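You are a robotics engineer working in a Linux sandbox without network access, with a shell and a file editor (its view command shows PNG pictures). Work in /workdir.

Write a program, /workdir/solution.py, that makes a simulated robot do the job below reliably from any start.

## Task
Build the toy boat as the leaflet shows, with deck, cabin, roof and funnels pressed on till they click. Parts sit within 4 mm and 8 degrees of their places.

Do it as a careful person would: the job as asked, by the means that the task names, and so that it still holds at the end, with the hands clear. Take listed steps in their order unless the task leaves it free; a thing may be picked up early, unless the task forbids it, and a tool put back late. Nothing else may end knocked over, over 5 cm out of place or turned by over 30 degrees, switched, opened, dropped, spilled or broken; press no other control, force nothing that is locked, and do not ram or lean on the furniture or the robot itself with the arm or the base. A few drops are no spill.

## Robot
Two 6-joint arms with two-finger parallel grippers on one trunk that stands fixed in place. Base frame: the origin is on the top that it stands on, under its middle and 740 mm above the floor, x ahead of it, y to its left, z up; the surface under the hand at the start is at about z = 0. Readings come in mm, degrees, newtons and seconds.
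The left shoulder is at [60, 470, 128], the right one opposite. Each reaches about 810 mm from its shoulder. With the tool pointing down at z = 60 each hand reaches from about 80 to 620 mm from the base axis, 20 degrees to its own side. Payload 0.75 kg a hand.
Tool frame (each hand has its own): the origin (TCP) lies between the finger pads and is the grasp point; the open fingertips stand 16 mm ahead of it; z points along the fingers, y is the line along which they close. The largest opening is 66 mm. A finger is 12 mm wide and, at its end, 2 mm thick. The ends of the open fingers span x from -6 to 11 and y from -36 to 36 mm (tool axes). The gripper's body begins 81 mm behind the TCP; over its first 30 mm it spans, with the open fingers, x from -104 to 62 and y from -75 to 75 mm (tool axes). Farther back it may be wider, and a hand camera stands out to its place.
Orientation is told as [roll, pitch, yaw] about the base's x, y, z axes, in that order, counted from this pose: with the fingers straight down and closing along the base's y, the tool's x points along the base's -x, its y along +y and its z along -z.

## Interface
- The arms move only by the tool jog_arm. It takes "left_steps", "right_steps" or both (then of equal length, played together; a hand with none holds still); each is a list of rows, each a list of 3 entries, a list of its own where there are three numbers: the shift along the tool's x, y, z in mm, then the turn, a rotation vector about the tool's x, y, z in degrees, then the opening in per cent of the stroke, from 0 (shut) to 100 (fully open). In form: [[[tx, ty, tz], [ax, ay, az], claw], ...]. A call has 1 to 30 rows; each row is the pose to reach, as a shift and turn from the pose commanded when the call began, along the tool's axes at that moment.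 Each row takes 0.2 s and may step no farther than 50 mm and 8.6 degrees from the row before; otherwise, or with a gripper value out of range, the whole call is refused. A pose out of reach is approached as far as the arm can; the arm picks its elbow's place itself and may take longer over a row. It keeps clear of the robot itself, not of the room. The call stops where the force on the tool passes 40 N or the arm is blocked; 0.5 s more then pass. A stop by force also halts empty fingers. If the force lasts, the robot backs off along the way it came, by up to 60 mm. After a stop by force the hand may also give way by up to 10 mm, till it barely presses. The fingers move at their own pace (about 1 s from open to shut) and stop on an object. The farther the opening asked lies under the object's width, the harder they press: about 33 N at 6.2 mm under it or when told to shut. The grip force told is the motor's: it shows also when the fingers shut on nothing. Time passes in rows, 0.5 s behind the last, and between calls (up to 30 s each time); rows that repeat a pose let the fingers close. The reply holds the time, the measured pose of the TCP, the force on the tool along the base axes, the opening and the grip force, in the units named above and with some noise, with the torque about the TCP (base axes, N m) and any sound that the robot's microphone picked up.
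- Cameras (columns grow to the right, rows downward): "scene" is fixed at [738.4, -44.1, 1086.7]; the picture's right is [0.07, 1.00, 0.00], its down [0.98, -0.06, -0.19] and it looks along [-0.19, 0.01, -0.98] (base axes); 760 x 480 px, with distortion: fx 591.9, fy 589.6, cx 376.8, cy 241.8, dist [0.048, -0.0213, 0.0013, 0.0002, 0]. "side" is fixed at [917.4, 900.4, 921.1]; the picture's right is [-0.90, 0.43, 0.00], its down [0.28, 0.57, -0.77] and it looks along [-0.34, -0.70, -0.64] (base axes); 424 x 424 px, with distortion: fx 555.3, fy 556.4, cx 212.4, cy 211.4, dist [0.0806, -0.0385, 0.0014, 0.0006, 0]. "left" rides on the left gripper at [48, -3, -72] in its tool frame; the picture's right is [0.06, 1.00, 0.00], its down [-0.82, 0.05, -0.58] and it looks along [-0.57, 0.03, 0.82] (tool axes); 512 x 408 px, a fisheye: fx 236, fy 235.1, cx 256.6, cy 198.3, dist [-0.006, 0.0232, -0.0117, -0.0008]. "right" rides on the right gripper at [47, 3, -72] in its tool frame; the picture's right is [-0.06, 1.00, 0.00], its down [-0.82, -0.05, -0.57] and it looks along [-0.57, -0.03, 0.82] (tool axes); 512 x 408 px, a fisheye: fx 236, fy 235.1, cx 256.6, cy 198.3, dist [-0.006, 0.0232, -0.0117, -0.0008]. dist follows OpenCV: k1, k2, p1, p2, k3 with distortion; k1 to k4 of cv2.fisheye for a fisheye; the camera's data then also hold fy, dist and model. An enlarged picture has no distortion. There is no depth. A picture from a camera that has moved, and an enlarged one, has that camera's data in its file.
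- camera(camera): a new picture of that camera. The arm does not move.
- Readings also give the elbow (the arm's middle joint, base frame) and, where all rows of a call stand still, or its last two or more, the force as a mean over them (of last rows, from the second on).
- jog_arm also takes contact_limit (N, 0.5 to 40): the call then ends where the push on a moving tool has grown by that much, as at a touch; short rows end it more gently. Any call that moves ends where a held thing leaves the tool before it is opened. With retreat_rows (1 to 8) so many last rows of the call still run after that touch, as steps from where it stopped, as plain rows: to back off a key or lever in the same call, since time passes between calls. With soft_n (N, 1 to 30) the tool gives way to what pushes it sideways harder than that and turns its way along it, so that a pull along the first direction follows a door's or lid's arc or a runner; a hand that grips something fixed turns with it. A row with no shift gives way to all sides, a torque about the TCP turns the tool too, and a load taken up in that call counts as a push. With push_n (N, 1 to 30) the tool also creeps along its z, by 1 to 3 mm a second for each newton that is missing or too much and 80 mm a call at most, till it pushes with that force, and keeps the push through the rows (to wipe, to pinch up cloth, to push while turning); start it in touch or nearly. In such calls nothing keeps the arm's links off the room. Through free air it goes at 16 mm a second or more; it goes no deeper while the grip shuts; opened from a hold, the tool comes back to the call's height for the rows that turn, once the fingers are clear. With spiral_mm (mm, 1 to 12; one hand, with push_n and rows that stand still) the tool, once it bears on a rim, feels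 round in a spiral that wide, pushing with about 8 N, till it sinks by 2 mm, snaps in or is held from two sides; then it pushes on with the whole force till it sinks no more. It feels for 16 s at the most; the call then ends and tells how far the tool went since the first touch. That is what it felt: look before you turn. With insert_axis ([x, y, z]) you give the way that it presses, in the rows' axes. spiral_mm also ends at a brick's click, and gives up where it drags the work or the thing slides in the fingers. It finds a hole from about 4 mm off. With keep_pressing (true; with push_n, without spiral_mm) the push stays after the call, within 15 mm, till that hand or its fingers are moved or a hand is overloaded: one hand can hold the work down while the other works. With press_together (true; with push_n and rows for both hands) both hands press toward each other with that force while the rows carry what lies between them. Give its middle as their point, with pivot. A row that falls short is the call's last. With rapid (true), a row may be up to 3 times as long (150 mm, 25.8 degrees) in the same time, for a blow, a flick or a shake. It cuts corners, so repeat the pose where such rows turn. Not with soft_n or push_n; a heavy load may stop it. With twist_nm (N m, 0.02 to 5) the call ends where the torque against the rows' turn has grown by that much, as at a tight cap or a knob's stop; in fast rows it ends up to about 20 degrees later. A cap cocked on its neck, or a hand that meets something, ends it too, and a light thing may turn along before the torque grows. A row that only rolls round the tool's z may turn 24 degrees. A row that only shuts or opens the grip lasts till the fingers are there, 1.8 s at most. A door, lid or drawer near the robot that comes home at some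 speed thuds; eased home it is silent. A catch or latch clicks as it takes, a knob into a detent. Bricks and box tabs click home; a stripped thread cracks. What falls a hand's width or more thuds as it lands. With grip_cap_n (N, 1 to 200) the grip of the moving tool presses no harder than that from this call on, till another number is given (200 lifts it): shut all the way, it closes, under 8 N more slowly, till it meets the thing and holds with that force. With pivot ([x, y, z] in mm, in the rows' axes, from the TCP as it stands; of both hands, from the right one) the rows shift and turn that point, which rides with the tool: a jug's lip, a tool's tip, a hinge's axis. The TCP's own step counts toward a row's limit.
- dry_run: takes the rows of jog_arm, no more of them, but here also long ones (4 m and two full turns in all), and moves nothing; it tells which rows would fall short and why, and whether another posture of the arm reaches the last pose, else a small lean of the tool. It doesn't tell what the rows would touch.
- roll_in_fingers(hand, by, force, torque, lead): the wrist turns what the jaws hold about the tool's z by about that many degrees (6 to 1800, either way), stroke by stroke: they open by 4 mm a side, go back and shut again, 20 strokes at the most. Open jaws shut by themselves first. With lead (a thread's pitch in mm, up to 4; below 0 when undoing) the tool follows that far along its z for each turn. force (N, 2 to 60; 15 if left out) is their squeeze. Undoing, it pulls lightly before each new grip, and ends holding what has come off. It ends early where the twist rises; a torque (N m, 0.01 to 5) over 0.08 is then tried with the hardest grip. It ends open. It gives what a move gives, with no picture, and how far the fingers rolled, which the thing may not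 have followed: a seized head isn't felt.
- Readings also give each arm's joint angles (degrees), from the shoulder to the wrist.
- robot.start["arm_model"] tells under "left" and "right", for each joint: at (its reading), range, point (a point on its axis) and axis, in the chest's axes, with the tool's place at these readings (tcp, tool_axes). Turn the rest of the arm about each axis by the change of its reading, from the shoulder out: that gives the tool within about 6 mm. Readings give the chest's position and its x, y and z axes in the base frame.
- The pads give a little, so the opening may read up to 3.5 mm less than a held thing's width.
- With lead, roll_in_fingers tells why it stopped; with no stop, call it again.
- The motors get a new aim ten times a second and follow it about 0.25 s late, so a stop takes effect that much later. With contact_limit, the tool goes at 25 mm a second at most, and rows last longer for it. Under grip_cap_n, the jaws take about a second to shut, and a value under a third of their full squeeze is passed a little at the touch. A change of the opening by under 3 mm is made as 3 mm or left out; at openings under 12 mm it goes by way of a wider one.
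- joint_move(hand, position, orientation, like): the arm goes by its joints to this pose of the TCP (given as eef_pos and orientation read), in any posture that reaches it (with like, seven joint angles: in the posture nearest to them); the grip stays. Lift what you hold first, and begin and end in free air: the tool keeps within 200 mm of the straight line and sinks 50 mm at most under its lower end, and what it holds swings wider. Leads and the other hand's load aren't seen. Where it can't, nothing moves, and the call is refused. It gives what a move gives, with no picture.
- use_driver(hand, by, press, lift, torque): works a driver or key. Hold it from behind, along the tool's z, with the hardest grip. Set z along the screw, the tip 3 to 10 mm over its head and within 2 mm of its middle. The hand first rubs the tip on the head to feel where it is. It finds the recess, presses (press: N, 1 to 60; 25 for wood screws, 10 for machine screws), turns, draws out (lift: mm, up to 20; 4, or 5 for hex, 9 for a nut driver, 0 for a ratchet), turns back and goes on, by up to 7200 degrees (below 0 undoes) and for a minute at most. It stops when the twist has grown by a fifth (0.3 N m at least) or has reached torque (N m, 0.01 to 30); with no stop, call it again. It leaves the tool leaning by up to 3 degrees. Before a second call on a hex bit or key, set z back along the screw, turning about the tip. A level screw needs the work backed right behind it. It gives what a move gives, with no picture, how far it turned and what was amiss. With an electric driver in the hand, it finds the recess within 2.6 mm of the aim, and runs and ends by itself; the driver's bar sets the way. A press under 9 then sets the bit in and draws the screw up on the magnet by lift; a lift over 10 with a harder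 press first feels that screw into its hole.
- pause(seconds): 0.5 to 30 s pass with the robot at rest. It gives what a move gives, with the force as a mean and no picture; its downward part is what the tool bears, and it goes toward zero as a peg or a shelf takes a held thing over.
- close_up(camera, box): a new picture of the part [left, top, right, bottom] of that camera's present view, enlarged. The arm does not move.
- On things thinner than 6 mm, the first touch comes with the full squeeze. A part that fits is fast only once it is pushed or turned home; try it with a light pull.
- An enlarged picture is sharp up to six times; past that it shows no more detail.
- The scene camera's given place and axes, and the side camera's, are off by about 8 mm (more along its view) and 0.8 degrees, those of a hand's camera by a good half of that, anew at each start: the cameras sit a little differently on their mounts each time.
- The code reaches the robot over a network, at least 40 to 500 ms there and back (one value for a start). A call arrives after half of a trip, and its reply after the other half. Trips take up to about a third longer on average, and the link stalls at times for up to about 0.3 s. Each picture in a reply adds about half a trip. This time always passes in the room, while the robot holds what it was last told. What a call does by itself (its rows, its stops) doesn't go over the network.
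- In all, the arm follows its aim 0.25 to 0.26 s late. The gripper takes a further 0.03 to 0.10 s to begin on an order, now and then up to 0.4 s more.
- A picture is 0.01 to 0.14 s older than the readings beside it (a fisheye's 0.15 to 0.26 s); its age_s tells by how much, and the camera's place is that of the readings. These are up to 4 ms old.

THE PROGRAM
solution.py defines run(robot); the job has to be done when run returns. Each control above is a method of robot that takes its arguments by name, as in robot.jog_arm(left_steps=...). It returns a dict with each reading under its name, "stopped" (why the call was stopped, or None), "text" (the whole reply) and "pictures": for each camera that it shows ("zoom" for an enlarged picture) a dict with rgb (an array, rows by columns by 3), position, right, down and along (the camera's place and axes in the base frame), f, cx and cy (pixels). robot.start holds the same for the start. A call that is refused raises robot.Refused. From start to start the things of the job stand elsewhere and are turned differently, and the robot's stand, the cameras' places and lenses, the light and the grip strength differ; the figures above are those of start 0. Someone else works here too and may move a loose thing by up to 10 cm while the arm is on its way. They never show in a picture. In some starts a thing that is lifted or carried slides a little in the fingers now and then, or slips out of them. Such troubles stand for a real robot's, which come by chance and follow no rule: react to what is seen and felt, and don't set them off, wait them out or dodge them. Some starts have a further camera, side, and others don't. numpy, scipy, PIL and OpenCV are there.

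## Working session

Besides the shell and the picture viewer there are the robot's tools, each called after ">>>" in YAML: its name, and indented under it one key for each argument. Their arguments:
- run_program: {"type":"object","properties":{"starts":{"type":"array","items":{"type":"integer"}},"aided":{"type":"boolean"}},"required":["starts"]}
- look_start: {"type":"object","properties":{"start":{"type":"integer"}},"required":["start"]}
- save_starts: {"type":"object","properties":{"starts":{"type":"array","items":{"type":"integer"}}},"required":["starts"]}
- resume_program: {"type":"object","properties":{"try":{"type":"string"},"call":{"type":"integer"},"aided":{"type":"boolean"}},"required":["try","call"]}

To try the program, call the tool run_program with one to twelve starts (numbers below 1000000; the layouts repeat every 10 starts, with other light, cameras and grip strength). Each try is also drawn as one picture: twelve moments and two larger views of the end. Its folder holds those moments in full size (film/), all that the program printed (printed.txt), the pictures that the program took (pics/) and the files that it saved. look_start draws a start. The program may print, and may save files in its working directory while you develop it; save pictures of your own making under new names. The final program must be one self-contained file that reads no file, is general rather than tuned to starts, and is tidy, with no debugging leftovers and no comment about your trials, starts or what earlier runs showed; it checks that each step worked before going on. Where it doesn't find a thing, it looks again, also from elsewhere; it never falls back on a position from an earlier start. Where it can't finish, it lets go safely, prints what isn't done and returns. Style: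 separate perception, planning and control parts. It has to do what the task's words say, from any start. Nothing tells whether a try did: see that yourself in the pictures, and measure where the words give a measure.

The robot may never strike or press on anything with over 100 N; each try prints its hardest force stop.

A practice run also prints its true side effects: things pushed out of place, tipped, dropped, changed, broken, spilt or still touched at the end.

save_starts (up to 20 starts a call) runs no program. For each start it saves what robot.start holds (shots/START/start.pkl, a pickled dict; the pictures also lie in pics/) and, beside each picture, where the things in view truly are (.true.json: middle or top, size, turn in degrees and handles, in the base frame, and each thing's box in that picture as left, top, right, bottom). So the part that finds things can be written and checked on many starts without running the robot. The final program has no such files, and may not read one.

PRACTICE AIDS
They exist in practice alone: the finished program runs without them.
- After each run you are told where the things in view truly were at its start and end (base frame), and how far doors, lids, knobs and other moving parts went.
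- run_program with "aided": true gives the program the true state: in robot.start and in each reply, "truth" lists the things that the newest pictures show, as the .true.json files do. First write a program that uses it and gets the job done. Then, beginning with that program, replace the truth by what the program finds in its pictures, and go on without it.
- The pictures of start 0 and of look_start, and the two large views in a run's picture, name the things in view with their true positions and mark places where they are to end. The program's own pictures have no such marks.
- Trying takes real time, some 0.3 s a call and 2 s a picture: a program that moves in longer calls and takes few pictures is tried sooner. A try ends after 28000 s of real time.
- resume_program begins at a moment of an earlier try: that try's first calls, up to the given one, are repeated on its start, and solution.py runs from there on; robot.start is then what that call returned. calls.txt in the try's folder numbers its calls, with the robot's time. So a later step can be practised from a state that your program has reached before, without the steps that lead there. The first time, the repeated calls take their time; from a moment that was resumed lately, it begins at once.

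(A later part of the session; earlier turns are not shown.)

```bash
cd /workdir && cat src/60_plan.py
```

```text
# ======================================================================================
# Planning: room for the hand and the arm, grasps and routes
# ======================================================================================

PINCH = np.array([2.7, 0, 10.5])
TIP_AHEAD = 16.0
SPAN_LIMIT = 592.0
BEAM_BEND = 11.3 * DEG
TILTS = np.array([-30, -20, -10, 0, 10, 15, 20, 25, 30, 35, 40, 45]) * DEG


def tool_pose(place, heading, tilt):
    """The hand with its pinch at a place; a positive tilt points the fingers along the heading."""
    return pose(turn(UP * heading) @ turn(-EY * tilt) @ FINGERS_DOWN, place) @ shift(*-PINCH)


def raised(frame, height):
    return shift(0, 0, height) @ frame


def hand_solids(opening):
    """Boxes in the tool's frame: back z, front z, and x and y limits at the back and the front."""
    h = opening / 2
    return np.array([[-40, TIP_AHEAD, -23, 19, h, h + 26, -2.2, 7.7, h, h + 2],
                     [-40, TIP_AHEAD, -23, 19, -h - 26, -h, -2.2, 7.7, -h - 2, -h],
                     [-60, -40, -30, 25, h, h + 32, -23, 19, h, h + 26],
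                     [-60, -40, -30, 25, -h - 32, -h, -23, 19, -h - 26, -h],
                     [-80, -60] + [-30, 26, -h - 32, h + 32] * 2,
                     [-100, -79] + [-32, 32, -76, 76] * 2,
                     [-100, -62] + [30, 64, -15, 15] * 2,
                     [-145, -81] + [-112, -30, -25, 25] * 2,
                     [-215, -95] + [-35, 35, -40, 40] * 2], float)


def solid_corners(solids):
    return solids[:, [(2 + 4 * end + i, 4 + 4 * end + j, end) for end in (0, 1) for i in (0, 1) for j in (0, 1)]]


def solid_gaps(solids, points, most=17.0):
    """How near the points come to each solid, up to a most."""
    corners, near = solid_corners(solids), True
    for values, low, high in zip(points.T.astype(np.float32), corners.min(1).T - most, corners.max(1).T + most):
        near = near & (values > np.float32(low)[:, None]) & (values < np.float32(high)[:, None])
    solid, point = np.divmod(np.flatnonzero(near), len(points) or 1)
    (x, y, z), rows = points[point].T, solids[solid].T
    share = np.clip((z - rows[0]) / (rows[1] - rows[0]), 0, 1)
    x0, x1, y0, y1 = rows[2:6] + share * (rows[6:] - rows[2:6])
    squares = sum(np.maximum(np.maximum(low - v, v - high), 0) ** 2 for v, low, high in ((x, x0, x1), (y, y0, y1), (z, *rows[:2])))
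    return np.sqrt([squares[solid == k].min(initial=most ** 2) for k in range(len(solids))])


def leaflet_gap(points):
    """How far points are from the wedge between the shoulders that is left to the leaflet."""
    x, y, z = np.moveaxis(points, -1, 0)
    outside = np.maximum([145 - x, np.abs(y - 113) - 259, z - 268], 0)
    return np.maximum(np.linalg.norm(outside, axis=0), (x - 318) * 0.882 + z * 0.47)


def swing_of(linkage, tool):
    """The bearing of the wrist from the shoulder, and the hand's heading counted from it."""
    out = tool[:3, 3] - linkage.lengths[2] * tool[:3, 2] - linkage.shoulder
    bearing = np.arctan2(out[1], out[0])
    return bearing, wrapped(np.arctan2(-tool[0, 1], tool[1, 1]) - bearing)


def arm_margin(linkage, tool):
    """The least of what is left of the arm's reach and of its links' room over the leaflet."""
    upper, fore, hand = linkage.lengths
    wrist = tool[:3, 3] - hand * tool[:3, 2]
    out = wrist - linkage.shoulder
    span, level = np.linalg.norm(out), unit(out * (1, 1, 0))
    if not 280 < span < SPAN_LIMIT:
        return min(SPAN_LIMIT - span, span - 280)
    rise = np.arcsin(out[2] / span) + np.arccos((upper ** 2 + span ** 2 - fore ** 2) / (2 * upper * span))
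    elbow = linkage.shoulder + upper * (np.cos(rise) * level + np.sin(rise) * UP)
    beam = np.cos(rise + BEAM_BEND) * level + np.sin(rise + BEAM_BEND) * UP
    return min(SPAN_LIMIT - span, 3 * (leaflet_gap(linkage.shoulder + np.arange(100, 300, 8)[:, None] * beam).min() - 23),
               leaflet_gap(np.linspace(elbow, wrist, 8)).min() - 45)


class Clutter:
    """The things that stand about, as points."""

    def __init__(self, placed):
        self.points = np.vstack([np.zeros((0, 3))] + [carry(frame, thing.cloud()) for thing, frame in placed])

    def near(self, place, radius):
        nearby = Clutter([])
        nearby.points = self.points[np.linalg.norm(self.points[:, :2] - place[:2], axis=1) < radius]
        return nearby

    def gaps(self, tool, solids):
        """How near each solid comes to the parts or the leaflet, and, but for the fingers, the trays."""
        corners = carry(tool, solid_corners(solids))
        gaps = np.minimum(solid_gaps(solids, carry(inverse(tool), self.points)), leaflet_gap(corners).min(1))
        gaps[2:] = np.minimum(gaps[2:], corners[2:, :, 2].min(1) - 18)
        return gaps


class Stance:
    """A way for the hand to be at a hold: its pose in the part's frame, its opening and its cost."""

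    def __init__(self, hold, grasp, opening, cost):
        self.hold, self.grasp, self.opening, self.cost = hold, grasp, opening, cost


def grasp_pose(pinch, heading, tilt, floor):
    """The hand at a pinch, drawn back as far as keeps the fingertips off the floor."""
    grasp = tool_pose(pinch, heading, tilt)
    lowest = carry(grasp, [(-2.2, 0, TIP_AHEAD), (7.7, 0, TIP_AHEAD)])[:, 2].min()
    return grasp @ shift(0, 0, -max(0, floor + 0.3 - lowest) / np.cos(tilt))


class Site:
    """A part at a pose among other things, where a hand is to come down from `lift` above."""

    def __init__(self, part, frame, others, lift, leeway=0.0):
        self.frame, self.lift, self.leeway = frame, lift, leeway
        self.clutter, self.stances = Clutter(others + [(part, frame)]).near(frame[:3, 3], 230), {}

    def strain(self, arm, grasp):
        """The cost of a grasp to the arm; infinite if it cannot reach."""
        tool = self.frame @ grasp
        reach, swing = arm_margin(arm.linkage, tool), abs(swing_of(arm.linkage, tool)[1])
        if reach > -2 * self.leeway:
            reach = min(reach, arm_margin(arm.linkage, raised(tool, self.lift)))
        if swing > (150 + 3 * self.leeway) * DEG or reach <= -2 * self.leeway:
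            return np.inf
        return max(0, 30 - reach) / 3 + swing / (25 * DEG)

    def stance(self, hold, grasp):
        """The stance with that grasp; its cost is infinite if there is no room for the hand."""
        if grasp.tobytes() not in self.stances:
            for spare in (14, 10, 6):
                opening = min(hold.width + spare, STROKE)
                gaps = np.min([self.clutter.gaps(raised(self.frame @ grasp, height), hand_solids(opening))
                               for height in (0, 15, 35)], axis=0)
                fingers, body = gaps[:2].min(), gaps[2:].min()
                cramped, fits = body < 4 - self.leeway, fingers > min(spare / 2 - 1, 3) - self.leeway / 2
                if cramped or fits:
                    break
            cost = max(0, 16 - body) + 2 * max(0, 6 - fingers) + (14 - spare) / 2
            self.stances[grasp.tobytes()] = Stance(hold, grasp, opening, cost if fits and not cramped else np.inf)
        return self.stances[grasp.tobytes()]


def plan_leg(arms, part, holds, start, goal, others, good=0.0, leeway=0.0):
    """The arm and the stance with which to take a part at `start` for `goal`, or None.

    `others` lists the other things with their poses.  A cost under `good` is good enough; the
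    leeway cuts down the room that the hand and the arm keep.
    """
    here, there = Site(part, start, others, 45, leeway), Site(part, goal, others, part.depth + 20, leeway)
    options = []
    for arm, hold, tilt in itertools.product(arms, holds, TILTS):
        turns = np.zeros(1) if hold.pinch[:2].any() else part.turns
        steps = np.round(turns * len(hold.headings) / (2 * np.pi)).astype(int)
        grasps = [grasp_pose(hold.pinch, heading, tilt, part.foot) for heading in hold.headings]
        puts = np.array([there.strain(arm, grasp) for grasp in grasps])
        for k, grasp in enumerate(grasps if np.isfinite(puts).any() else []):
            strain = here.strain(arm, grasp) + abs(tilt - 8 * DEG) / (3 * DEG) + 10 * (hold in part.handles)
            options += [(strain + puts[j], arm, hold, grasp, grasps[j]) for j in (k + steps) % len(grasps)]
    best, least = None, np.inf
    for strain, arm, hold, take, put in sorted(options, key=lambda option: option[0]):
        if strain >= least or least < good:
            break
        cost = strain + there.stance(hold, put).cost
        if cost < least and cost + here.stance(hold, take).cost < least:
            best, least = (arm, here.stance(hold, take)), cost + here.stance(hold, take).cost
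    return best


def plan_put(arm, goal, others):
    """The turn on its goal and the stance with which to put down the part that an arm holds, or None."""
    part = arm.held
    site, best, least = Site(part, goal, others, part.depth + 20, 3.0), None, np.inf
    for spin in (upright((0, 0, 0), angle) for angle in part.turns):
        grasp = spin @ inverse(part.local)
        strain = site.strain(arm, grasp)
        if strain < least and strain + site.stance(arm.hold, grasp).cost < least:
            best, least = (spin, site.stance(arm.hold, grasp)), strain + site.stance(arm.hold, grasp).cost
    return best


def room_round(places, others):
    """How far each place is from the nearest outline of these things, as seen from above."""
    rings = [cv2.convexHull(carry(frame, thing.cloud())[:, :2].astype(np.float32)) for thing, frame in others]
    return np.array([min((-cv2.pointPolygonTest(ring, place[:2], True) for ring in rings), default=np.inf)
                     for place in places])


def free_spots(part, arms, others):
    """Poses for a part on the bare table with room round them, the handiest for these arms first."""
    places = np.mgrid[350:620:10, -260:150:10, 0:1].reshape(3, -1).T.astype(float)
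    room = np.minimum(room_round(places, others) - np.linalg.norm(part.cloud()[:, :2], axis=1).max(), 30)
    cost = np.max([np.linalg.norm(places - arm.linkage.shoulder, axis=1) for arm in arms], axis=0) - 3 * room
    cost += 2 * np.maximum(385 - places[:, 0], 0)
    cost[room < 8] = np.inf
    for _ in range(16):
        best = cost.argmin()
        if np.isinf(cost[best]):
            return
        out = places[best] - arms[0].linkage.shoulder
        for heading in [heading_of(part.pose)] + [np.arctan2(out[1], out[0])] * bool(part.period):
            yield upright(places[best] - part.foot * UP, heading)
        cost[np.linalg.norm(places - places[best], axis=1) < 25] = np.inf


def lookouts(arms, place, others):
    """Up to two poses, each with its arm, from which a hand's camera sees a place from different sides."""
    clutter, options, chosen = Clutter(others), [], []
    for arm, heading, height in itertools.product(arms, ANY_WAY, (150, 180)):
        tool = tool_pose(np.r_[place, height] - 120 * turn(UP * heading) @ EX, heading, -15 * DEG)
        swing = abs(swing_of(arm.linkage, tool)[1])
        if swing < 100 * DEG and arm_margin(arm.linkage, tool) > 10 and clutter.gaps(tool, hand_solids(STROKE)).min() > 16:
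            options.append((swing + height, heading, arm, tool))
    for _, heading, arm, tool in sorted(options, key=lambda option: option[0]):
        if len(chosen) < 2 and all(abs(wrapped(heading - other)) > 40 * DEG for other in chosen):
            chosen.append(heading)
            yield arm, tool


def glide(linkage, start, goal, share):
    """A pose part of the way between two, turning the way that the wrist's limits allow."""
    change = sum(swing_of(linkage, goal)) - sum(swing_of(linkage, start))
    rest = turn_vector(start[:3, :3].T @ turn(-UP * change) @ goal[:3, :3])
    return pose(turn(UP * change * share) @ start[:3, :3] @ turn(rest * share),
                start[:3, 3] + share * (goal[:3, 3] - start[:3, 3]))


def plan_route(linkage, start, goal, solids, clutter):
    """Poses a row apart: up, across as low as there is room, and down."""
    def line(first, second, pace):
        count = int(np.linalg.norm(second[:3, 3] - first[:3, 3]) / pace) + 1
        return [raised(first, (second[2, 3] - first[2, 3]) * (k + 1) / count) for k in range(count)]

    turning = abs(sum(swing_of(linkage, goal)) - sum(swing_of(linkage, start))) + abs(lean_of(goal) - lean_of(start))
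    count = int(max(np.linalg.norm(goal[:3, 3] - start[:3, 3]) / 25, turning / (7 * DEG))) + 2
    best, least = None, np.inf
    for height in min(start[2, 3], goal[2, 3]) + np.array([0, 20, 40, 60, 85, 110, 140]):
        first, last = (raised(end, max(0, height - end[2, 3])) for end in (start, goal))
        for inward in (0, 30, 60, 100):
            if height + inward / 2 > least:
                break
            across = [glide(linkage, first, last, k / count) for k in range(count + 1)]
            for k, row in enumerate(across):
                row[:2, 3] += inward * np.sin(np.pi * k / count) * unit(linkage.shoulder[:2] - row[:2, 3])
            cost = height + inward / 2 + 30 * sum(max(0, -arm_margin(linkage, row)) for row in across)
            for row in across if cost < least else []:
                cost += 30 * max(0, 16 - clutter.near(row[:3, 3], 200).gaps(row, solids).min())
            if cost < least:
                best, least = line(start, first, 20) + across[1:] + line(last, goal, 20), cost
    return best
```

```bash
cd /workdir && cat src/90_job.py
```

```text
# ======================================================================================
# The job: what to do next, and what to do when a step fails
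# ======================================================================================

BERTH = upright((400, -30, 0), 125 * DEG)
TRIES_A_STEP, MOST_MOVES = 9, 90


class Job:
    """Builds the boat at a berth where both arms reach it."""

    def __init__(self, robot):
        self.world, self.table = World(), Table()
        self.arms = [Arm(robot, side, self.world) for side in ("right", "left")]
        self.eyes = Eyes(robot, self.world, self.arms, self.table)
        self.hands = Hands(self.world, self.table, self.eyes)
        self.mishaps = (Trouble, robot.Refused)
        self.berthed, self.inspected, self.troubles = False, False, 0

    def attempt(self, *steps):
        """Do the steps until one fails.  Returns whether none did."""
        try:
            for step in steps:
                step()
        except self.mishaps as trouble:
            print("Trouble:", trouble)
            self.troubles += 1
            return False
        return True

    def build(self):
        """Go through the leaflet's steps; after a trouble, take stock and go on from what is there."""
        any(self.attempt(self.start_up) for _ in range(3))
        fewest = len(self.table.waiting())
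        for _ in range(MOST_MOVES):
            if self.inspected or self.troubles >= TRIES_A_STEP:
                break
            self.attempt(self.clear_hands, self.take_stock, self.advance)
            if len(self.table.waiting()) < fewest:
                fewest, self.troubles = len(self.table.waiting()), 0
        any(self.attempt(self.clear_hands, self.put_away, self.clear_hands) for _ in range(3))

    def start_up(self):
        for arm in self.arms:
            arm.engage()
            self.hands.park(arm)
            for opening in (50, 20):
                arm.grip(opening)
                self.eyes.find_fingers(arm)

    def holder(self):
        """The arm that holds a part, or None."""
        return next((arm for arm in self.arms if arm.held), None)

    def clear_hands(self):
        """See what the hands still hold, and park them."""
        for arm in self.arms:
            part = arm.held
            if part and arm.width < min(arm.hold.width / 2, 2):
                self.world.attach(part, None)
                arm.held, part.known = None, False
            if arm.hand.pose[2, 3] < 150:
                arm.rise(20)
            self.hands.park(arm)

    def take_stock(self):
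        """Check that each loose thing is where it was, and search for those that are not."""
        table, eyes = self.table, self.eyes
        things = [part for part in table.loose() if part not in [arm.held for arm in self.arms]]
        things.sort(key=lambda part: -np.prod(np.ptp(part.shape.cloud(), axis=0)[:2]))
        tiles = eyes.tiles(eyes.fixed[0])
        for thing in things:
            thing.known = thing.known and eyes.confirm(eyes.fixed[0], tiles, thing)
        for camera in eyes.fixed:
            missing = [thing for thing in table.trays + things if not thing.known]
            if missing and camera is not eyes.fixed[0]:
                tiles = eyes.tiles(camera)
            for thing in missing:
                eyes.seek(camera, tiles, thing)

    def search(self, part):
        """Look for a part that the fixed cameras have missed: on its seat, then from nearby."""
        table, haunts = self.table, self.table.haunts(part)
        if part.home is not None and part.support and table.hull.known:
            last = part.pose
            part.known = any(self.eyes.on_seat(camera, part) for camera in self.eyes.fixed)
            if part.known and part.sits() and part.clicks == part.clicked:
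                return table.mark(part, True)
            self.world.put(part, None, part.pose if part.known else last, spread(3, 3))
        if not part.known:
            part.searches += 1
            self.hands.look_round(self.arms, part, haunts[(part.searches - 1) % len(haunts)])
        if not part.known:
            raise Trouble(f"the {part.name} is not to be found")

    def inspect(self):
        """See that the parts that are not clicked on still sit on the boat."""
        for part in [part for part in self.table.hull.riders if not part.clicked]:
            seen = [self.eyes.on_seat(camera, part) for camera in self.eyes.fixed]
            if False in seen and True not in seen:
                part.known = False
                self.world.attach(part, None)
                self.table.mark(part, False)
                raise Trouble(f"the {part.name} has left its seat")
        self.inspected = True

    def advance(self):
        """Make the next move that brings the boat on."""
        hull, waiting, holder = self.table.hull, self.table.waiting(), self.holder()
        if holder and not (self.berthed and hull.known and holder.hold in waiting[0].holds and self.troubles % 3):
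            return self.put_away()
        for part in [hull] + waiting[:1]:
            if not part.known:
                return self.search(part)
        if not waiting:
            return self.inspect()
        if self.berthed:
            return self.fit(waiting[0])
        awkward = [part for part in waiting if part.known and not self.leg_to_berth(part, part.pose)]
        if any(self.relay(part) for part in awkward) or waiting[0] in awkward and self.make_room(waiting[0]):
            return
        if (np.abs(twist_between(BERTH, hull.pose)[[0, 1, 5]]) > (12, 12, 6 * DEG)).any():
            self.move(hull, BERTH, self.arms)
        self.berthed = True

    def at_berth(self, part):
        """The things that stand about when it is this part's turn at the berth."""
        parts = self.table.parts
        boat = parts[:parts.index(part)]
        return [(thing, frame) for thing, frame in self.table.standing(part) if thing not in boat] + [
            (thing, BERTH @ thing.seat) for thing in boat]

    def leg_to_berth(self, part, start):
        """The way to take a part from there to its seat at the berth; None also if it would lie in the berth."""
        boat = [(thing, BERTH @ thing.seat) for thing in (self.table.hull, self.table.named("axle"))]
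        if room_round(carry(start, part.cloud()[::5]), boat).min() > 6:
            return plan_leg(self.arms, part, part.holds, start, BERTH @ part.seat, self.at_berth(part), np.inf)

    def relay(self, part, clear_of=()):
        """Bring a part to a spot from which it can go to its seat, or else a step nearer to one.

        Returns whether it could be moved.
        """
        now, later, seat = self.table.standing(part) + list(clear_of), self.at_berth(part), BERTH @ part.seat
        for taker in self.arms if part.stands else ():
            if not plan_leg([taker], part, part.holds, seat, seat, later, np.inf):
                continue
            for spot in free_spots(part, [taker], now + later):
                if self.leg_to_berth(part, spot) and self.move(part, spot, self.arms):
                    return True
            giver = [arm for arm in self.arms if arm is not taker]
            for spot in free_spots(part, [taker] + giver, now):
                if plan_leg([taker], part, part.holds, spot, spot, now, np.inf) and self.move(part, spot, giver):
                    return True
        return False

    def make_room(self, part):
        """Take away the nearest neighbour of a part.  Returns whether there was one that could be moved."""
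        distances = {other: np.linalg.norm(other.pose[:2, 3] - part.pose[:2, 3])
                     for other in self.table.waiting() if other.known and other is not part}
        zone = [(part, shift(*step) @ part.pose) for step in 60 * AROUND]
        return any(distances[other] < 90 and self.relay(other, zone) for other in sorted(distances, key=distances.get))

    def leg(self, arms, part, holds, goal):
        """The arm and the stance with which to take a part to a goal; after troubles, with less room."""
        legs = (plan_leg(arms, part, holds, part.pose, goal, self.table.standing(part), leeway=leeway)
                for leeway in ((0, 3) if self.troubles > 1 else (0,)))
        return next(filter(None, legs), None)

    def move(self, part, goal, arms):
        """Move a part to a pose on the table.  Returns False if none of the arms can."""
        others = self.table.standing(part)
        leg = self.leg(arms, part, part.holds + part.handles, goal)
        if leg:
            arm, stance = leg
            self.hands.take(arm, part, stance)
            put = plan_put(arm, goal, others)
            if put is None:
                raise Trouble(f"the {part.name} cannot be put down as it is held")
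            self.hands.set_down(arm, goal @ put[0], put[1])
        return bool(leg)

    def put_away(self):
        """Put down what a hand still holds: where it came from if there is room, else on a free spot."""
        arm = self.holder()
        if arm:
            part, others = arm.held, self.table.standing(arm.held)
            vacant = not any(thing.covers(part.home[:3, 3]) for thing, _ in others if thing in self.table.parts)
            for spot in itertools.chain([part.home] * vacant, free_spots(part, [arm], others)):
                put = plan_put(arm, spot, others)
                if put:
                    return self.hands.set_down(arm, spot @ put[0], put[1])
            raise Trouble(f"there is no place for the {part.name}")

    def fit(self, part):
        """Take a part, unless it is held already, and put it on its seat."""
        others = self.table.standing(part)
        if not self.holder():
            leg = self.leg(self.arms, part, part.holds, part.target())
            if leg is None:
                self.berthed = False
                raise Trouble(f"no arm can take the {part.name} to the boat where it stands")
            self.hands.take(leg[0], part, leg[1])
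        arm = self.holder()
        put = plan_put(arm, part.target(), others)
        if put is None:
            raise Trouble(f"the {part.name} cannot be put on as it is held")
        part.seat = part.seat @ put[0]
        self.hands.seat(arm, put[1])


def run(robot):
    job = Job(robot)
    job.build()
    waiting = [part.name for part in job.table.waiting()]
    print("Not on the boat: " + ", ".join(waiting) if waiting else "The boat is built.")
```

```bash
cd /workdir && cat src/80_build.py src/70_arm.py
```

```text
# ======================================================================================
# Control: taking parts and putting them down
# ======================================================================================

TAKING = np.r_[1.3, 1.3, 1.4, np.array([2.5, 2.5, 2.5]) * DEG]
AIMING = np.r_[0.5, 0.5, 2.5, np.array([1.5, 1.5, 0.8]) * DEG]
HOVER, INSERTIONS = 4.0, 7
HARDEST_PRESS = 33.0
CLOSE, WIDE = 14, 80


class Hands:
    """What an arm does with one part.  Each step is checked, and raises Trouble if it fails."""

    def __init__(self, world, table, eyes):
        self.world, self.table, self.eyes = world, table, eyes

    def travel(self, arm, goal, opening=None):
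        solids = hand_solids(max(arm.width, opening or 0))
        if arm.held:
            corners = carry(arm.held.local, arm.held.cloud())
            (x0, y0, z0), (x1, y1, z1) = corners.min(0), corners.max(0)
            solids = np.vstack([solids, [z0, z1] + [x0, x1, y0, y1] * 2])
            self.world.loosen(arm.held, spread(1, 2))
        arm.follow(plan_route(arm.linkage, arm.hand.pose, goal, solids, Clutter(self.table.standing(arm.held))), opening)

    def park(self, arm):
        """Take the hand to its own side, out of the other arm's way and the fixed cameras' view."""
        side = np.sign(arm.linkage.shoulder[1])
        goal = tool_pose((350, 550 * side, 190), 15 * DEG * side, 0)
        if np.linalg.norm(arm.hand.pose[:3, 3] - goal[:3, 3]) > 30:
            self.travel(arm, goal)
        if arm.adrift:
            arm.engage()

    def expect(self, arm, thing, seen):
        """Give up a thing that was not seen in its place, unless the fingers still feel it."""
        if not seen and thing is not arm.held:
            thing.known = False
            raise Trouble(f"the {thing.name} is not where it was")

    def look_at(self, arm, part):
        self.expect(arm, part, self.eyes.look_at(arm.camera, part))

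    def look_at_seat(self, arm, part, margin=CLOSE):
        """Measure the held part and the boat; where the view does not show the boat, take a wider one."""
        seen = any(self.eyes.look_at_seat(arm.camera, part, margin)[1] for margin in sorted({margin, WIDE}))
        self.expect(arm, self.table.hull, seen)

    def look_round(self, arms, thing, place):
        """Search for a thing round a place with the hands' cameras."""
        for arm, tool in lookouts(arms, place, self.table.standing()):
            if not thing.known:
                self.travel(arm, tool, STROKE)
                area = np.repeat(place, 2) + (-130, 130, -130, 130)
                self.eyes.seek(arm.camera, self.eyes.tiles(arm.camera, area), thing)
                self.park(arm)

    def take(self, arm, part, stance):
        grasp = stance.grasp
        over = carry(part.pose, part.cloud())[:, 2].max() - carry(part.pose @ grasp, PINCH)[2] + 32
        self.world.loosen(part, resting_spread(part.pose, 2, 2, 0.3, 0.3))
        self.travel(arm, raised(part.pose @ grasp, over), stance.opening)
        self.look_at(arm, part)
        for height in (over - 8, 16):
            arm.go(raised(part.pose @ grasp, height), 10)
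            self.look_at(arm, part)
        arm.go(raised(part.pose @ grasp, 1.0), 4)
        arm.trim(inverse(grasp), part.pose, TAKING)
        arm.ease()
        miss = twist_between(part.pose @ grasp, arm.hand.pose)
        arm.grip(0)
        if not stance.hold.fills(arm.width):
            arm.grip(stance.opening)
            self.expect(arm, part, False)
        if part.home is None:
            part.home = part.pose
        arm.hold = stance.hold
        arm.held = self.world.put(part, arm.hand, inverse(twisted(grasp, miss * (1, 0, 1, 0, 1, 0))), spread(1, 1.5))
        arm.rise(5 if part is self.table.hull else 30)

    def let_go(self, arm, opening):
        part, arm.held = arm.held, None
        self.world.attach(part, None)
        arm.ease()
        arm.grip(opening)
        arm.rise(25)

    def set_down(self, arm, goal, stance):
        part = arm.held
        self.travel(arm, raised(goal, 8) @ inverse(part.local))
        self.look_at(arm, part)
        arm.go(raised(goal, -1) @ inverse(part.local), 2, push=2)
        self.let_go(arm, stance.opening)
        frame = upright(np.r_[part.pose[:2, 3], goal[2, 3]], heading_of(part.pose))
        self.world.put(part, None, frame, resting_spread(frame, 2, 2))
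        self.look_at(arm, part)

    def seat(self, arm, stance):
        """Put the part that the arm holds on its seat, let go, and see that it sits."""
        part, strays = arm.held, []
        self.travel(arm, raised(part.target(), part.depth + 25) @ inverse(part.local))
        self.look_at_seat(arm, part, WIDE)
        try:
            if not any(self.insert(arm, part, strays) for _ in range(INSERTIONS)):
                raise Trouble(f"the {part.name} does not go in")
        except Trouble:
            if not part.clicked:
                raise
        self.let_go(arm, stance.opening)
        self.world.loosen(self.table.hull, resting_spread(self.table.hull.pose, 1, 0.4, 0.05, 0.05))
        for margin in (CLOSE, 3 * CLOSE):
            self.world.put(part, part.support, inverse(part.support.seat) @ part.seat, spread(1.2, 1.6))
            seen = self.eyes.look_at_seat(arm.camera, part, margin)[0]
            self.note("after", part, arm)
            if part.clicked or seen and part.sits():
                return self.table.mark(part, True)
        self.world.attach(part, None)
        part.known = seen
        raise Trouble(f"the {part.name} does not sit right")

    def insert(self, arm, part, strays):
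        """Aim the part from just above its seat, lower it and press it.  Returns whether it went home.

        `strays` gathers how far off its aim the part has come down, and the next aim allows for that.
        """
        aim = -sum(strays, np.zeros(2)) / (len(strays) + 1.5)
        self.hover(arm, part, shift(*aim, part.depth))
        self.note("hover", part, arm)
        arm.dip(part.local, max(part.miss()[2] - part.depth, 0) + 4.5)
        self.note("dip", part, arm)
        strays.append(np.clip(part.miss()[:2] - aim, -2.5, 2.5))
        if self.lower(arm, part) and self.drive_home(arm, part):
            return True
        arm.rise(max(part.depth + HOVER - part.miss()[2], 2))
        return False

    def hover(self, arm, part, mouth):
        """Hold the part where a dip will take it to this pose, told in the frame of its seat."""
        arm.go(raised(part.target() @ mouth, HOVER + 0.5) @ inverse(part.local), 4)
        if arm.adrift:
            arm.engage()
        self.world.loosen(part, spread(0.3, 0.6))
        self.look_at_seat(arm, part)
        arm.trim(part.local, twisted(part.target() @ mouth, HOVER * arm.arc(part.local)[0]), AIMING, 5)

    def lower(self, arm, part):
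        """Go on down with a light push, unless the part stands on the rim.  Returns whether it went in."""
        entered = part.miss()[2] < part.depth - 1.8
        if entered or not part.snug:
            for height in sorted({max(part.depth - 6, 0), 0}, reverse=True):
                arm.go(raised(part.target(), height) @ inverse(part.local), 1.5, push=3)
                self.note("down", part, arm)
                entered = part.miss()[2] < height + 3.5
                if not entered:
                    break
            self.world.loosen(self.table.hull, resting_spread(self.table.hull.pose, 1, 0.4, 0.05, 0.05))
        self.world.loosen(part, spread(0.5, 1.5))
        return entered

    def drive_home(self, arm, part):
        """See that the part is down on its seat, and press it till it clicks if it is made to."""
        self.look_at_seat(arm, part)
        self.note("seen", part, arm)
        miss = part.miss()
        if not part.clicks:
            return miss[2] < 2.2 and np.hypot(*miss[:2]) < 3.5 and np.hypot(*miss[3:5]) < 5 * DEG
        for force in (10, 17, 23, 28) if miss[2] < 2.9 and np.hypot(*miss[:2]) < 3.5 else ():
            if not part.clicked and arm.force[2] < HARDEST_PRESS:
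                arm.press(force)
                self.note("press %d" % force, part, arm)
        return part.clicked

    def note(self, *what):
        pass


# ======================================================================================
# Control: one arm with soft, sticky joints
# ======================================================================================

STROKE = 66.0
SHOULDER = 1
SAG = np.array([0, -1.3, -0.5, 0, 0, 0]) * DEG
SLIDING = np.array([0.13, 1.05, 0.42, 0.1, 0.2, 0.15]) * DEG
STICKING = np.array([0.2, 1.35, 0.55, 0.3, 0.42, 0.3]) * DEG
STIFFNESS = np.array([230, 200, 230, 40, 105, 8]) * 1000.0
CREEP_TIME = 27.0
HAND_PLAY = spread(0.35, 0.12)


class Trouble(Exception):
    """A step did not work out."""


def read_pose(reply, side):
    rotation = Rotation.from_euler("xyz", reply[side + "_orientation"], degrees=True).as_matrix()
    return pose(rotation @ FINGERS_DOWN, reply[side + "_eef_pos"])


class Arm:
    """Moves the true hand, as the filter knows it, by leading each joint by its sag and friction."""

    def __init__(self, robot, side, world):
        start = robot.start
        self.robot, self.side, self.world = robot, side, world
        chest = pose(np.array(start["chest axes"], float).T, start["chest position"])
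        self.linkage = Linkage(side + " arm", start["arm_model"][side], chest)
        world.put(self.linkage, None, np.eye(4), np.diag(np.array([0.7, 0.7, 1, 1.3, 1.6, 2.5]) * DEG) ** 2)
        self.hand = world.put(Body(side + " hand"), self.linkage, np.eye(4), HAND_PLAY)
        self.camera, self.held, self.hold, self.adrift = None, None, None, True
        self.take(start)
        self.command, self.opening, self.sag = self.linkage.reading, STROKE, SAG.copy()

    def take(self, reply):
        self.angles = reply[self.side + "_joint angles"]
        self.linkage.take(read_pose(reply, self.side), np.radians(self.angles)[Linkage.TURNING])
        self.width, self.force = reply[self.side + "_grip_width"], np.array(reply[self.side + "_wrist_force"], float)
        if self.held and any(sound in str(reply.get("heard")) for sound in ("snap", "click")):
            self.held.clicked = self.held.clicks and np.linalg.norm(self.held.miss()[:3]) < 6

    def engage(self):
        """Command a pose outright, so that the command is known from here on."""
        self.command, self.adrift = self.linkage.moved(self.sag), False
        angles = Rotation.from_matrix(self.command[:3, :3] @ FINGERS_DOWN).as_euler("xyz", degrees=True)
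        self.take(self.robot.joint_move(hand=self.side, position=self.command[:3, 3].tolist(),
                                        orientation=angles.tolist(), like=self.angles))

    def send(self, commands, opening=None):
        """Play commanded poses as rows."""
        self.opening = self.opening if opening is None else float(np.clip(opening, 0, STROKE))
        rows, last = [], self.command
        for command in commands:
            step = twist_between(last, command)
            count = int(max(np.linalg.norm(step[:3]) / 48, np.linalg.norm(step[3:]) / (8.3 * DEG))) + 1
            rows += [twisted(last, step * (k + 1) / count) for k in range(count)]
            last = command
        for batch in np.array_split(rows, len(rows) // 22 + 1):
            steps = [twist_between(self.command, row) for row in batch]
            steps = [[s[:3].tolist(), np.degrees(s[3:]).tolist(), 100 * self.opening / STROKE] for s in steps]
            before, reply = self.linkage.joints, self.robot.jog_arm(**{self.side + "_steps": steps})
            self.take(reply)
            self.world.fade(self.hand, np.exp(-np.linalg.norm(self.linkage.joints - before) / (25 * DEG)), HAND_PLAY)
            self.command = self.linkage.reading if reply["stopped"] else batch[-1]
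            if reply["stopped"]:
                self.adrift = True
                raise Trouble(f"the {self.side} arm was {reply['stopped'].split(';')[0]}")
            if self.held and not self.hold.fills(min(self.width, self.hold.width)):
                raise Trouble(f"the {self.held.name} has slipped")

    def grip(self, opening):
        """Open or shut the fingers, with the arm at ease."""
        self.send([self.command], opening)

    def lead(self):
        """How far each joint's command lies ahead of the joint."""
        linkage = self.linkage
        aim = linkage.forward(linkage.joints)[0] @ inverse(linkage.reading) @ self.command
        return linkage.solve(aim, linkage.joints) - linkage.joints

    def change_for(self, target, change=np.zeros(6)):
        """The change of the joints that brings the true hand to the target."""
        linkage = self.linkage
        aim = linkage.forward(linkage.joints)[0] @ inverse(linkage.reading) @ target @ inverse(self.hand.local)
        return linkage.solve(aim, linkage.joints + linkage.offsets + change) - linkage.joints - linkage.offsets

    def lead_for(self, force):
        """The lead with which the pinch pushes on something with a force told in the base frame."""
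        force = force @ self.hand.pose[:3, :3]
        return self.linkage.slope.T @ np.r_[force, np.cross(PINCH, force)] / STIFFNESS

    def follow(self, targets, opening=None, push=0.0):
        """Move the true hand through poses a row apart; at the last, push down with so many newtons."""
        changes = [np.zeros(6)]
        for target in targets:
            changes.append(self.change_for(target, changes[-1]))
        ways = np.tanh(np.diff(changes, axis=0) / (0.05 * DEG))
        leads = [self.sag + SLIDING * way for way in (ways[0], *ways, ways[-1])]
        leads[-1] = leads[-1] + self.lead_for(-UP * push)
        before = self.linkage.joints
        self.send([self.linkage.moved(change + lead) for change, lead in zip(changes + changes[-1:], leads)], opening)
        if not (push or self.adrift):
            sliding = (np.abs(self.linkage.joints - before) > 0.7 * DEG) & (np.abs(ways[-1]) > 0.9)
            surprise = np.clip(self.lead() - leads[-1], -0.6 * STICKING, 0.6 * STICKING)
            self.sag += np.array([0.1, 0.4, 0.4, 0.2, 0.2, 0.1]) * sliding * surprise

    def rise(self, height):
        self.go(raised(self.hand.pose, height), 8)

    def go(self, target, pace=25.0, **options):
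        """Move the true hand along a straight line, `pace` mm a row."""
        start = self.hand.pose
        step = twist_between(start, target)
        count = int(max(np.linalg.norm(step[:3]) / pace, np.linalg.norm(step[3:]) / (6 * DEG))) + 1
        self.follow([twisted(start, step * (k + 1) / count) for k in range(count)], **options)

    def arc(self, tip):
        """The twist of a frame that rides on the hand, as the shoulder alone raises it by 1 mm; and that turn."""
        twist = twist_map(inverse(tip)) @ self.linkage.slope[:, SHOULDER]
        rise = (self.hand.pose @ tip)[2, :3] @ twist[:3]
        return twist / rise, np.eye(6)[SHOULDER] / rise

    def dip(self, tip, depth):
        """Lower the hand by the shoulder alone, so that no other joint's friction makes it stray."""
        change = -depth * self.arc(tip)[1]
        shares = np.minimum(np.arange(int(depth) + 3) / depth, 1)
        self.send([self.linkage.moved(self.sag + SLIDING * np.sign(change) + share * change) for share in shares])

    def press(self, force, rows=4):
        """Push straight down where the hand is, rising to that force over the rows."""
        down = np.linalg.solve(self.linkage.slope, np.r_[-UP @ self.hand.pose[:3, :3], 0, 0, 0])
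        lead = self.sag + SLIDING * np.tanh(down / (0.05 * DEG))
        self.send([self.linkage.moved(lead + self.lead_for(-UP * force * min(1, (k + 1) / rows))) for k in range(rows + 2)])

    def ease(self):
        """Stop pushing."""
        self.send([self.linkage.moved(self.sag)])

    def trim(self, tip, target, tolerance, tries=3):
        """Bring an upright frame that rides on the hand to a target, within tolerances along its axes.

        Height is counted along the shoulder's arc.  A joint that breaks free jumps by about a
        millimetre, so the last of the way is crept.
        """
        height = np.eye(6)[2]
        weights = (np.eye(6) - np.outer(self.arc(tip)[0] - height, height)) / tolerance[:, None]
        for _ in range(tries):
            miss = weights @ twist_between(self.hand.pose @ tip, target)
            if np.abs(miss).max() <= 1:
                return True
            slope = weights @ twist_map(inverse(tip)) @ self.linkage.slope
            leads, seconds = creep_plan(slope, miss)
            if seconds < 14:
                self.send([self.linkage.moved(self.sag + leads)] * int(np.clip(5 * seconds - 5, 1, 21)))
            else:
                change = sparse_change(slope, miss)
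                lead = np.sign(change) * np.maximum(np.abs(change) + SLIDING, 1.05 * STICKING)
                self.send([self.linkage.moved(self.sag + lead)] * 2)
        return False


def creep_plan(slope, miss):
    """The leads, within the joints' friction, that soonest make up the miss, and how long that takes."""
    rates = 0.75 * STICKING / CREEP_TIME
    for seconds in (1.5, 2.2, 3.3, 5, 7, 10, 13, 20):
        shares = lsq_linear(np.vstack([slope * rates * seconds, 0.1 * np.eye(6)]), np.r_[miss, np.zeros(6)], (-1, 1)).x
        if np.abs(slope @ (shares * rates * seconds) - miss).max() < 0.7:
            break
    return shares * rates * CREEP_TIME, seconds


def sparse_change(slope, miss):
    """The joint change that leaves the least miss, when each joint that jumps has its price."""
    best, least = np.zeros(6), np.inf
    for chosen in range(1, 64):
        moving = [k for k in range(6) if chosen >> k & 1]
        part = slope[:, moving]
        change = np.linalg.solve(part.T @ part + np.eye(len(moving)) / (2 * DEG) ** 2, part.T @ miss)
        scatter = np.linalg.norm(part * (STICKING - SLIDING)[moving], axis=0)
        cost = np.sum((part @ change - miss) ** 2) + np.sum(scatter ** 2) / 4
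        if cost < least:
            best, least = np.zeros(6), cost
            best[moving] = change
    return best
```

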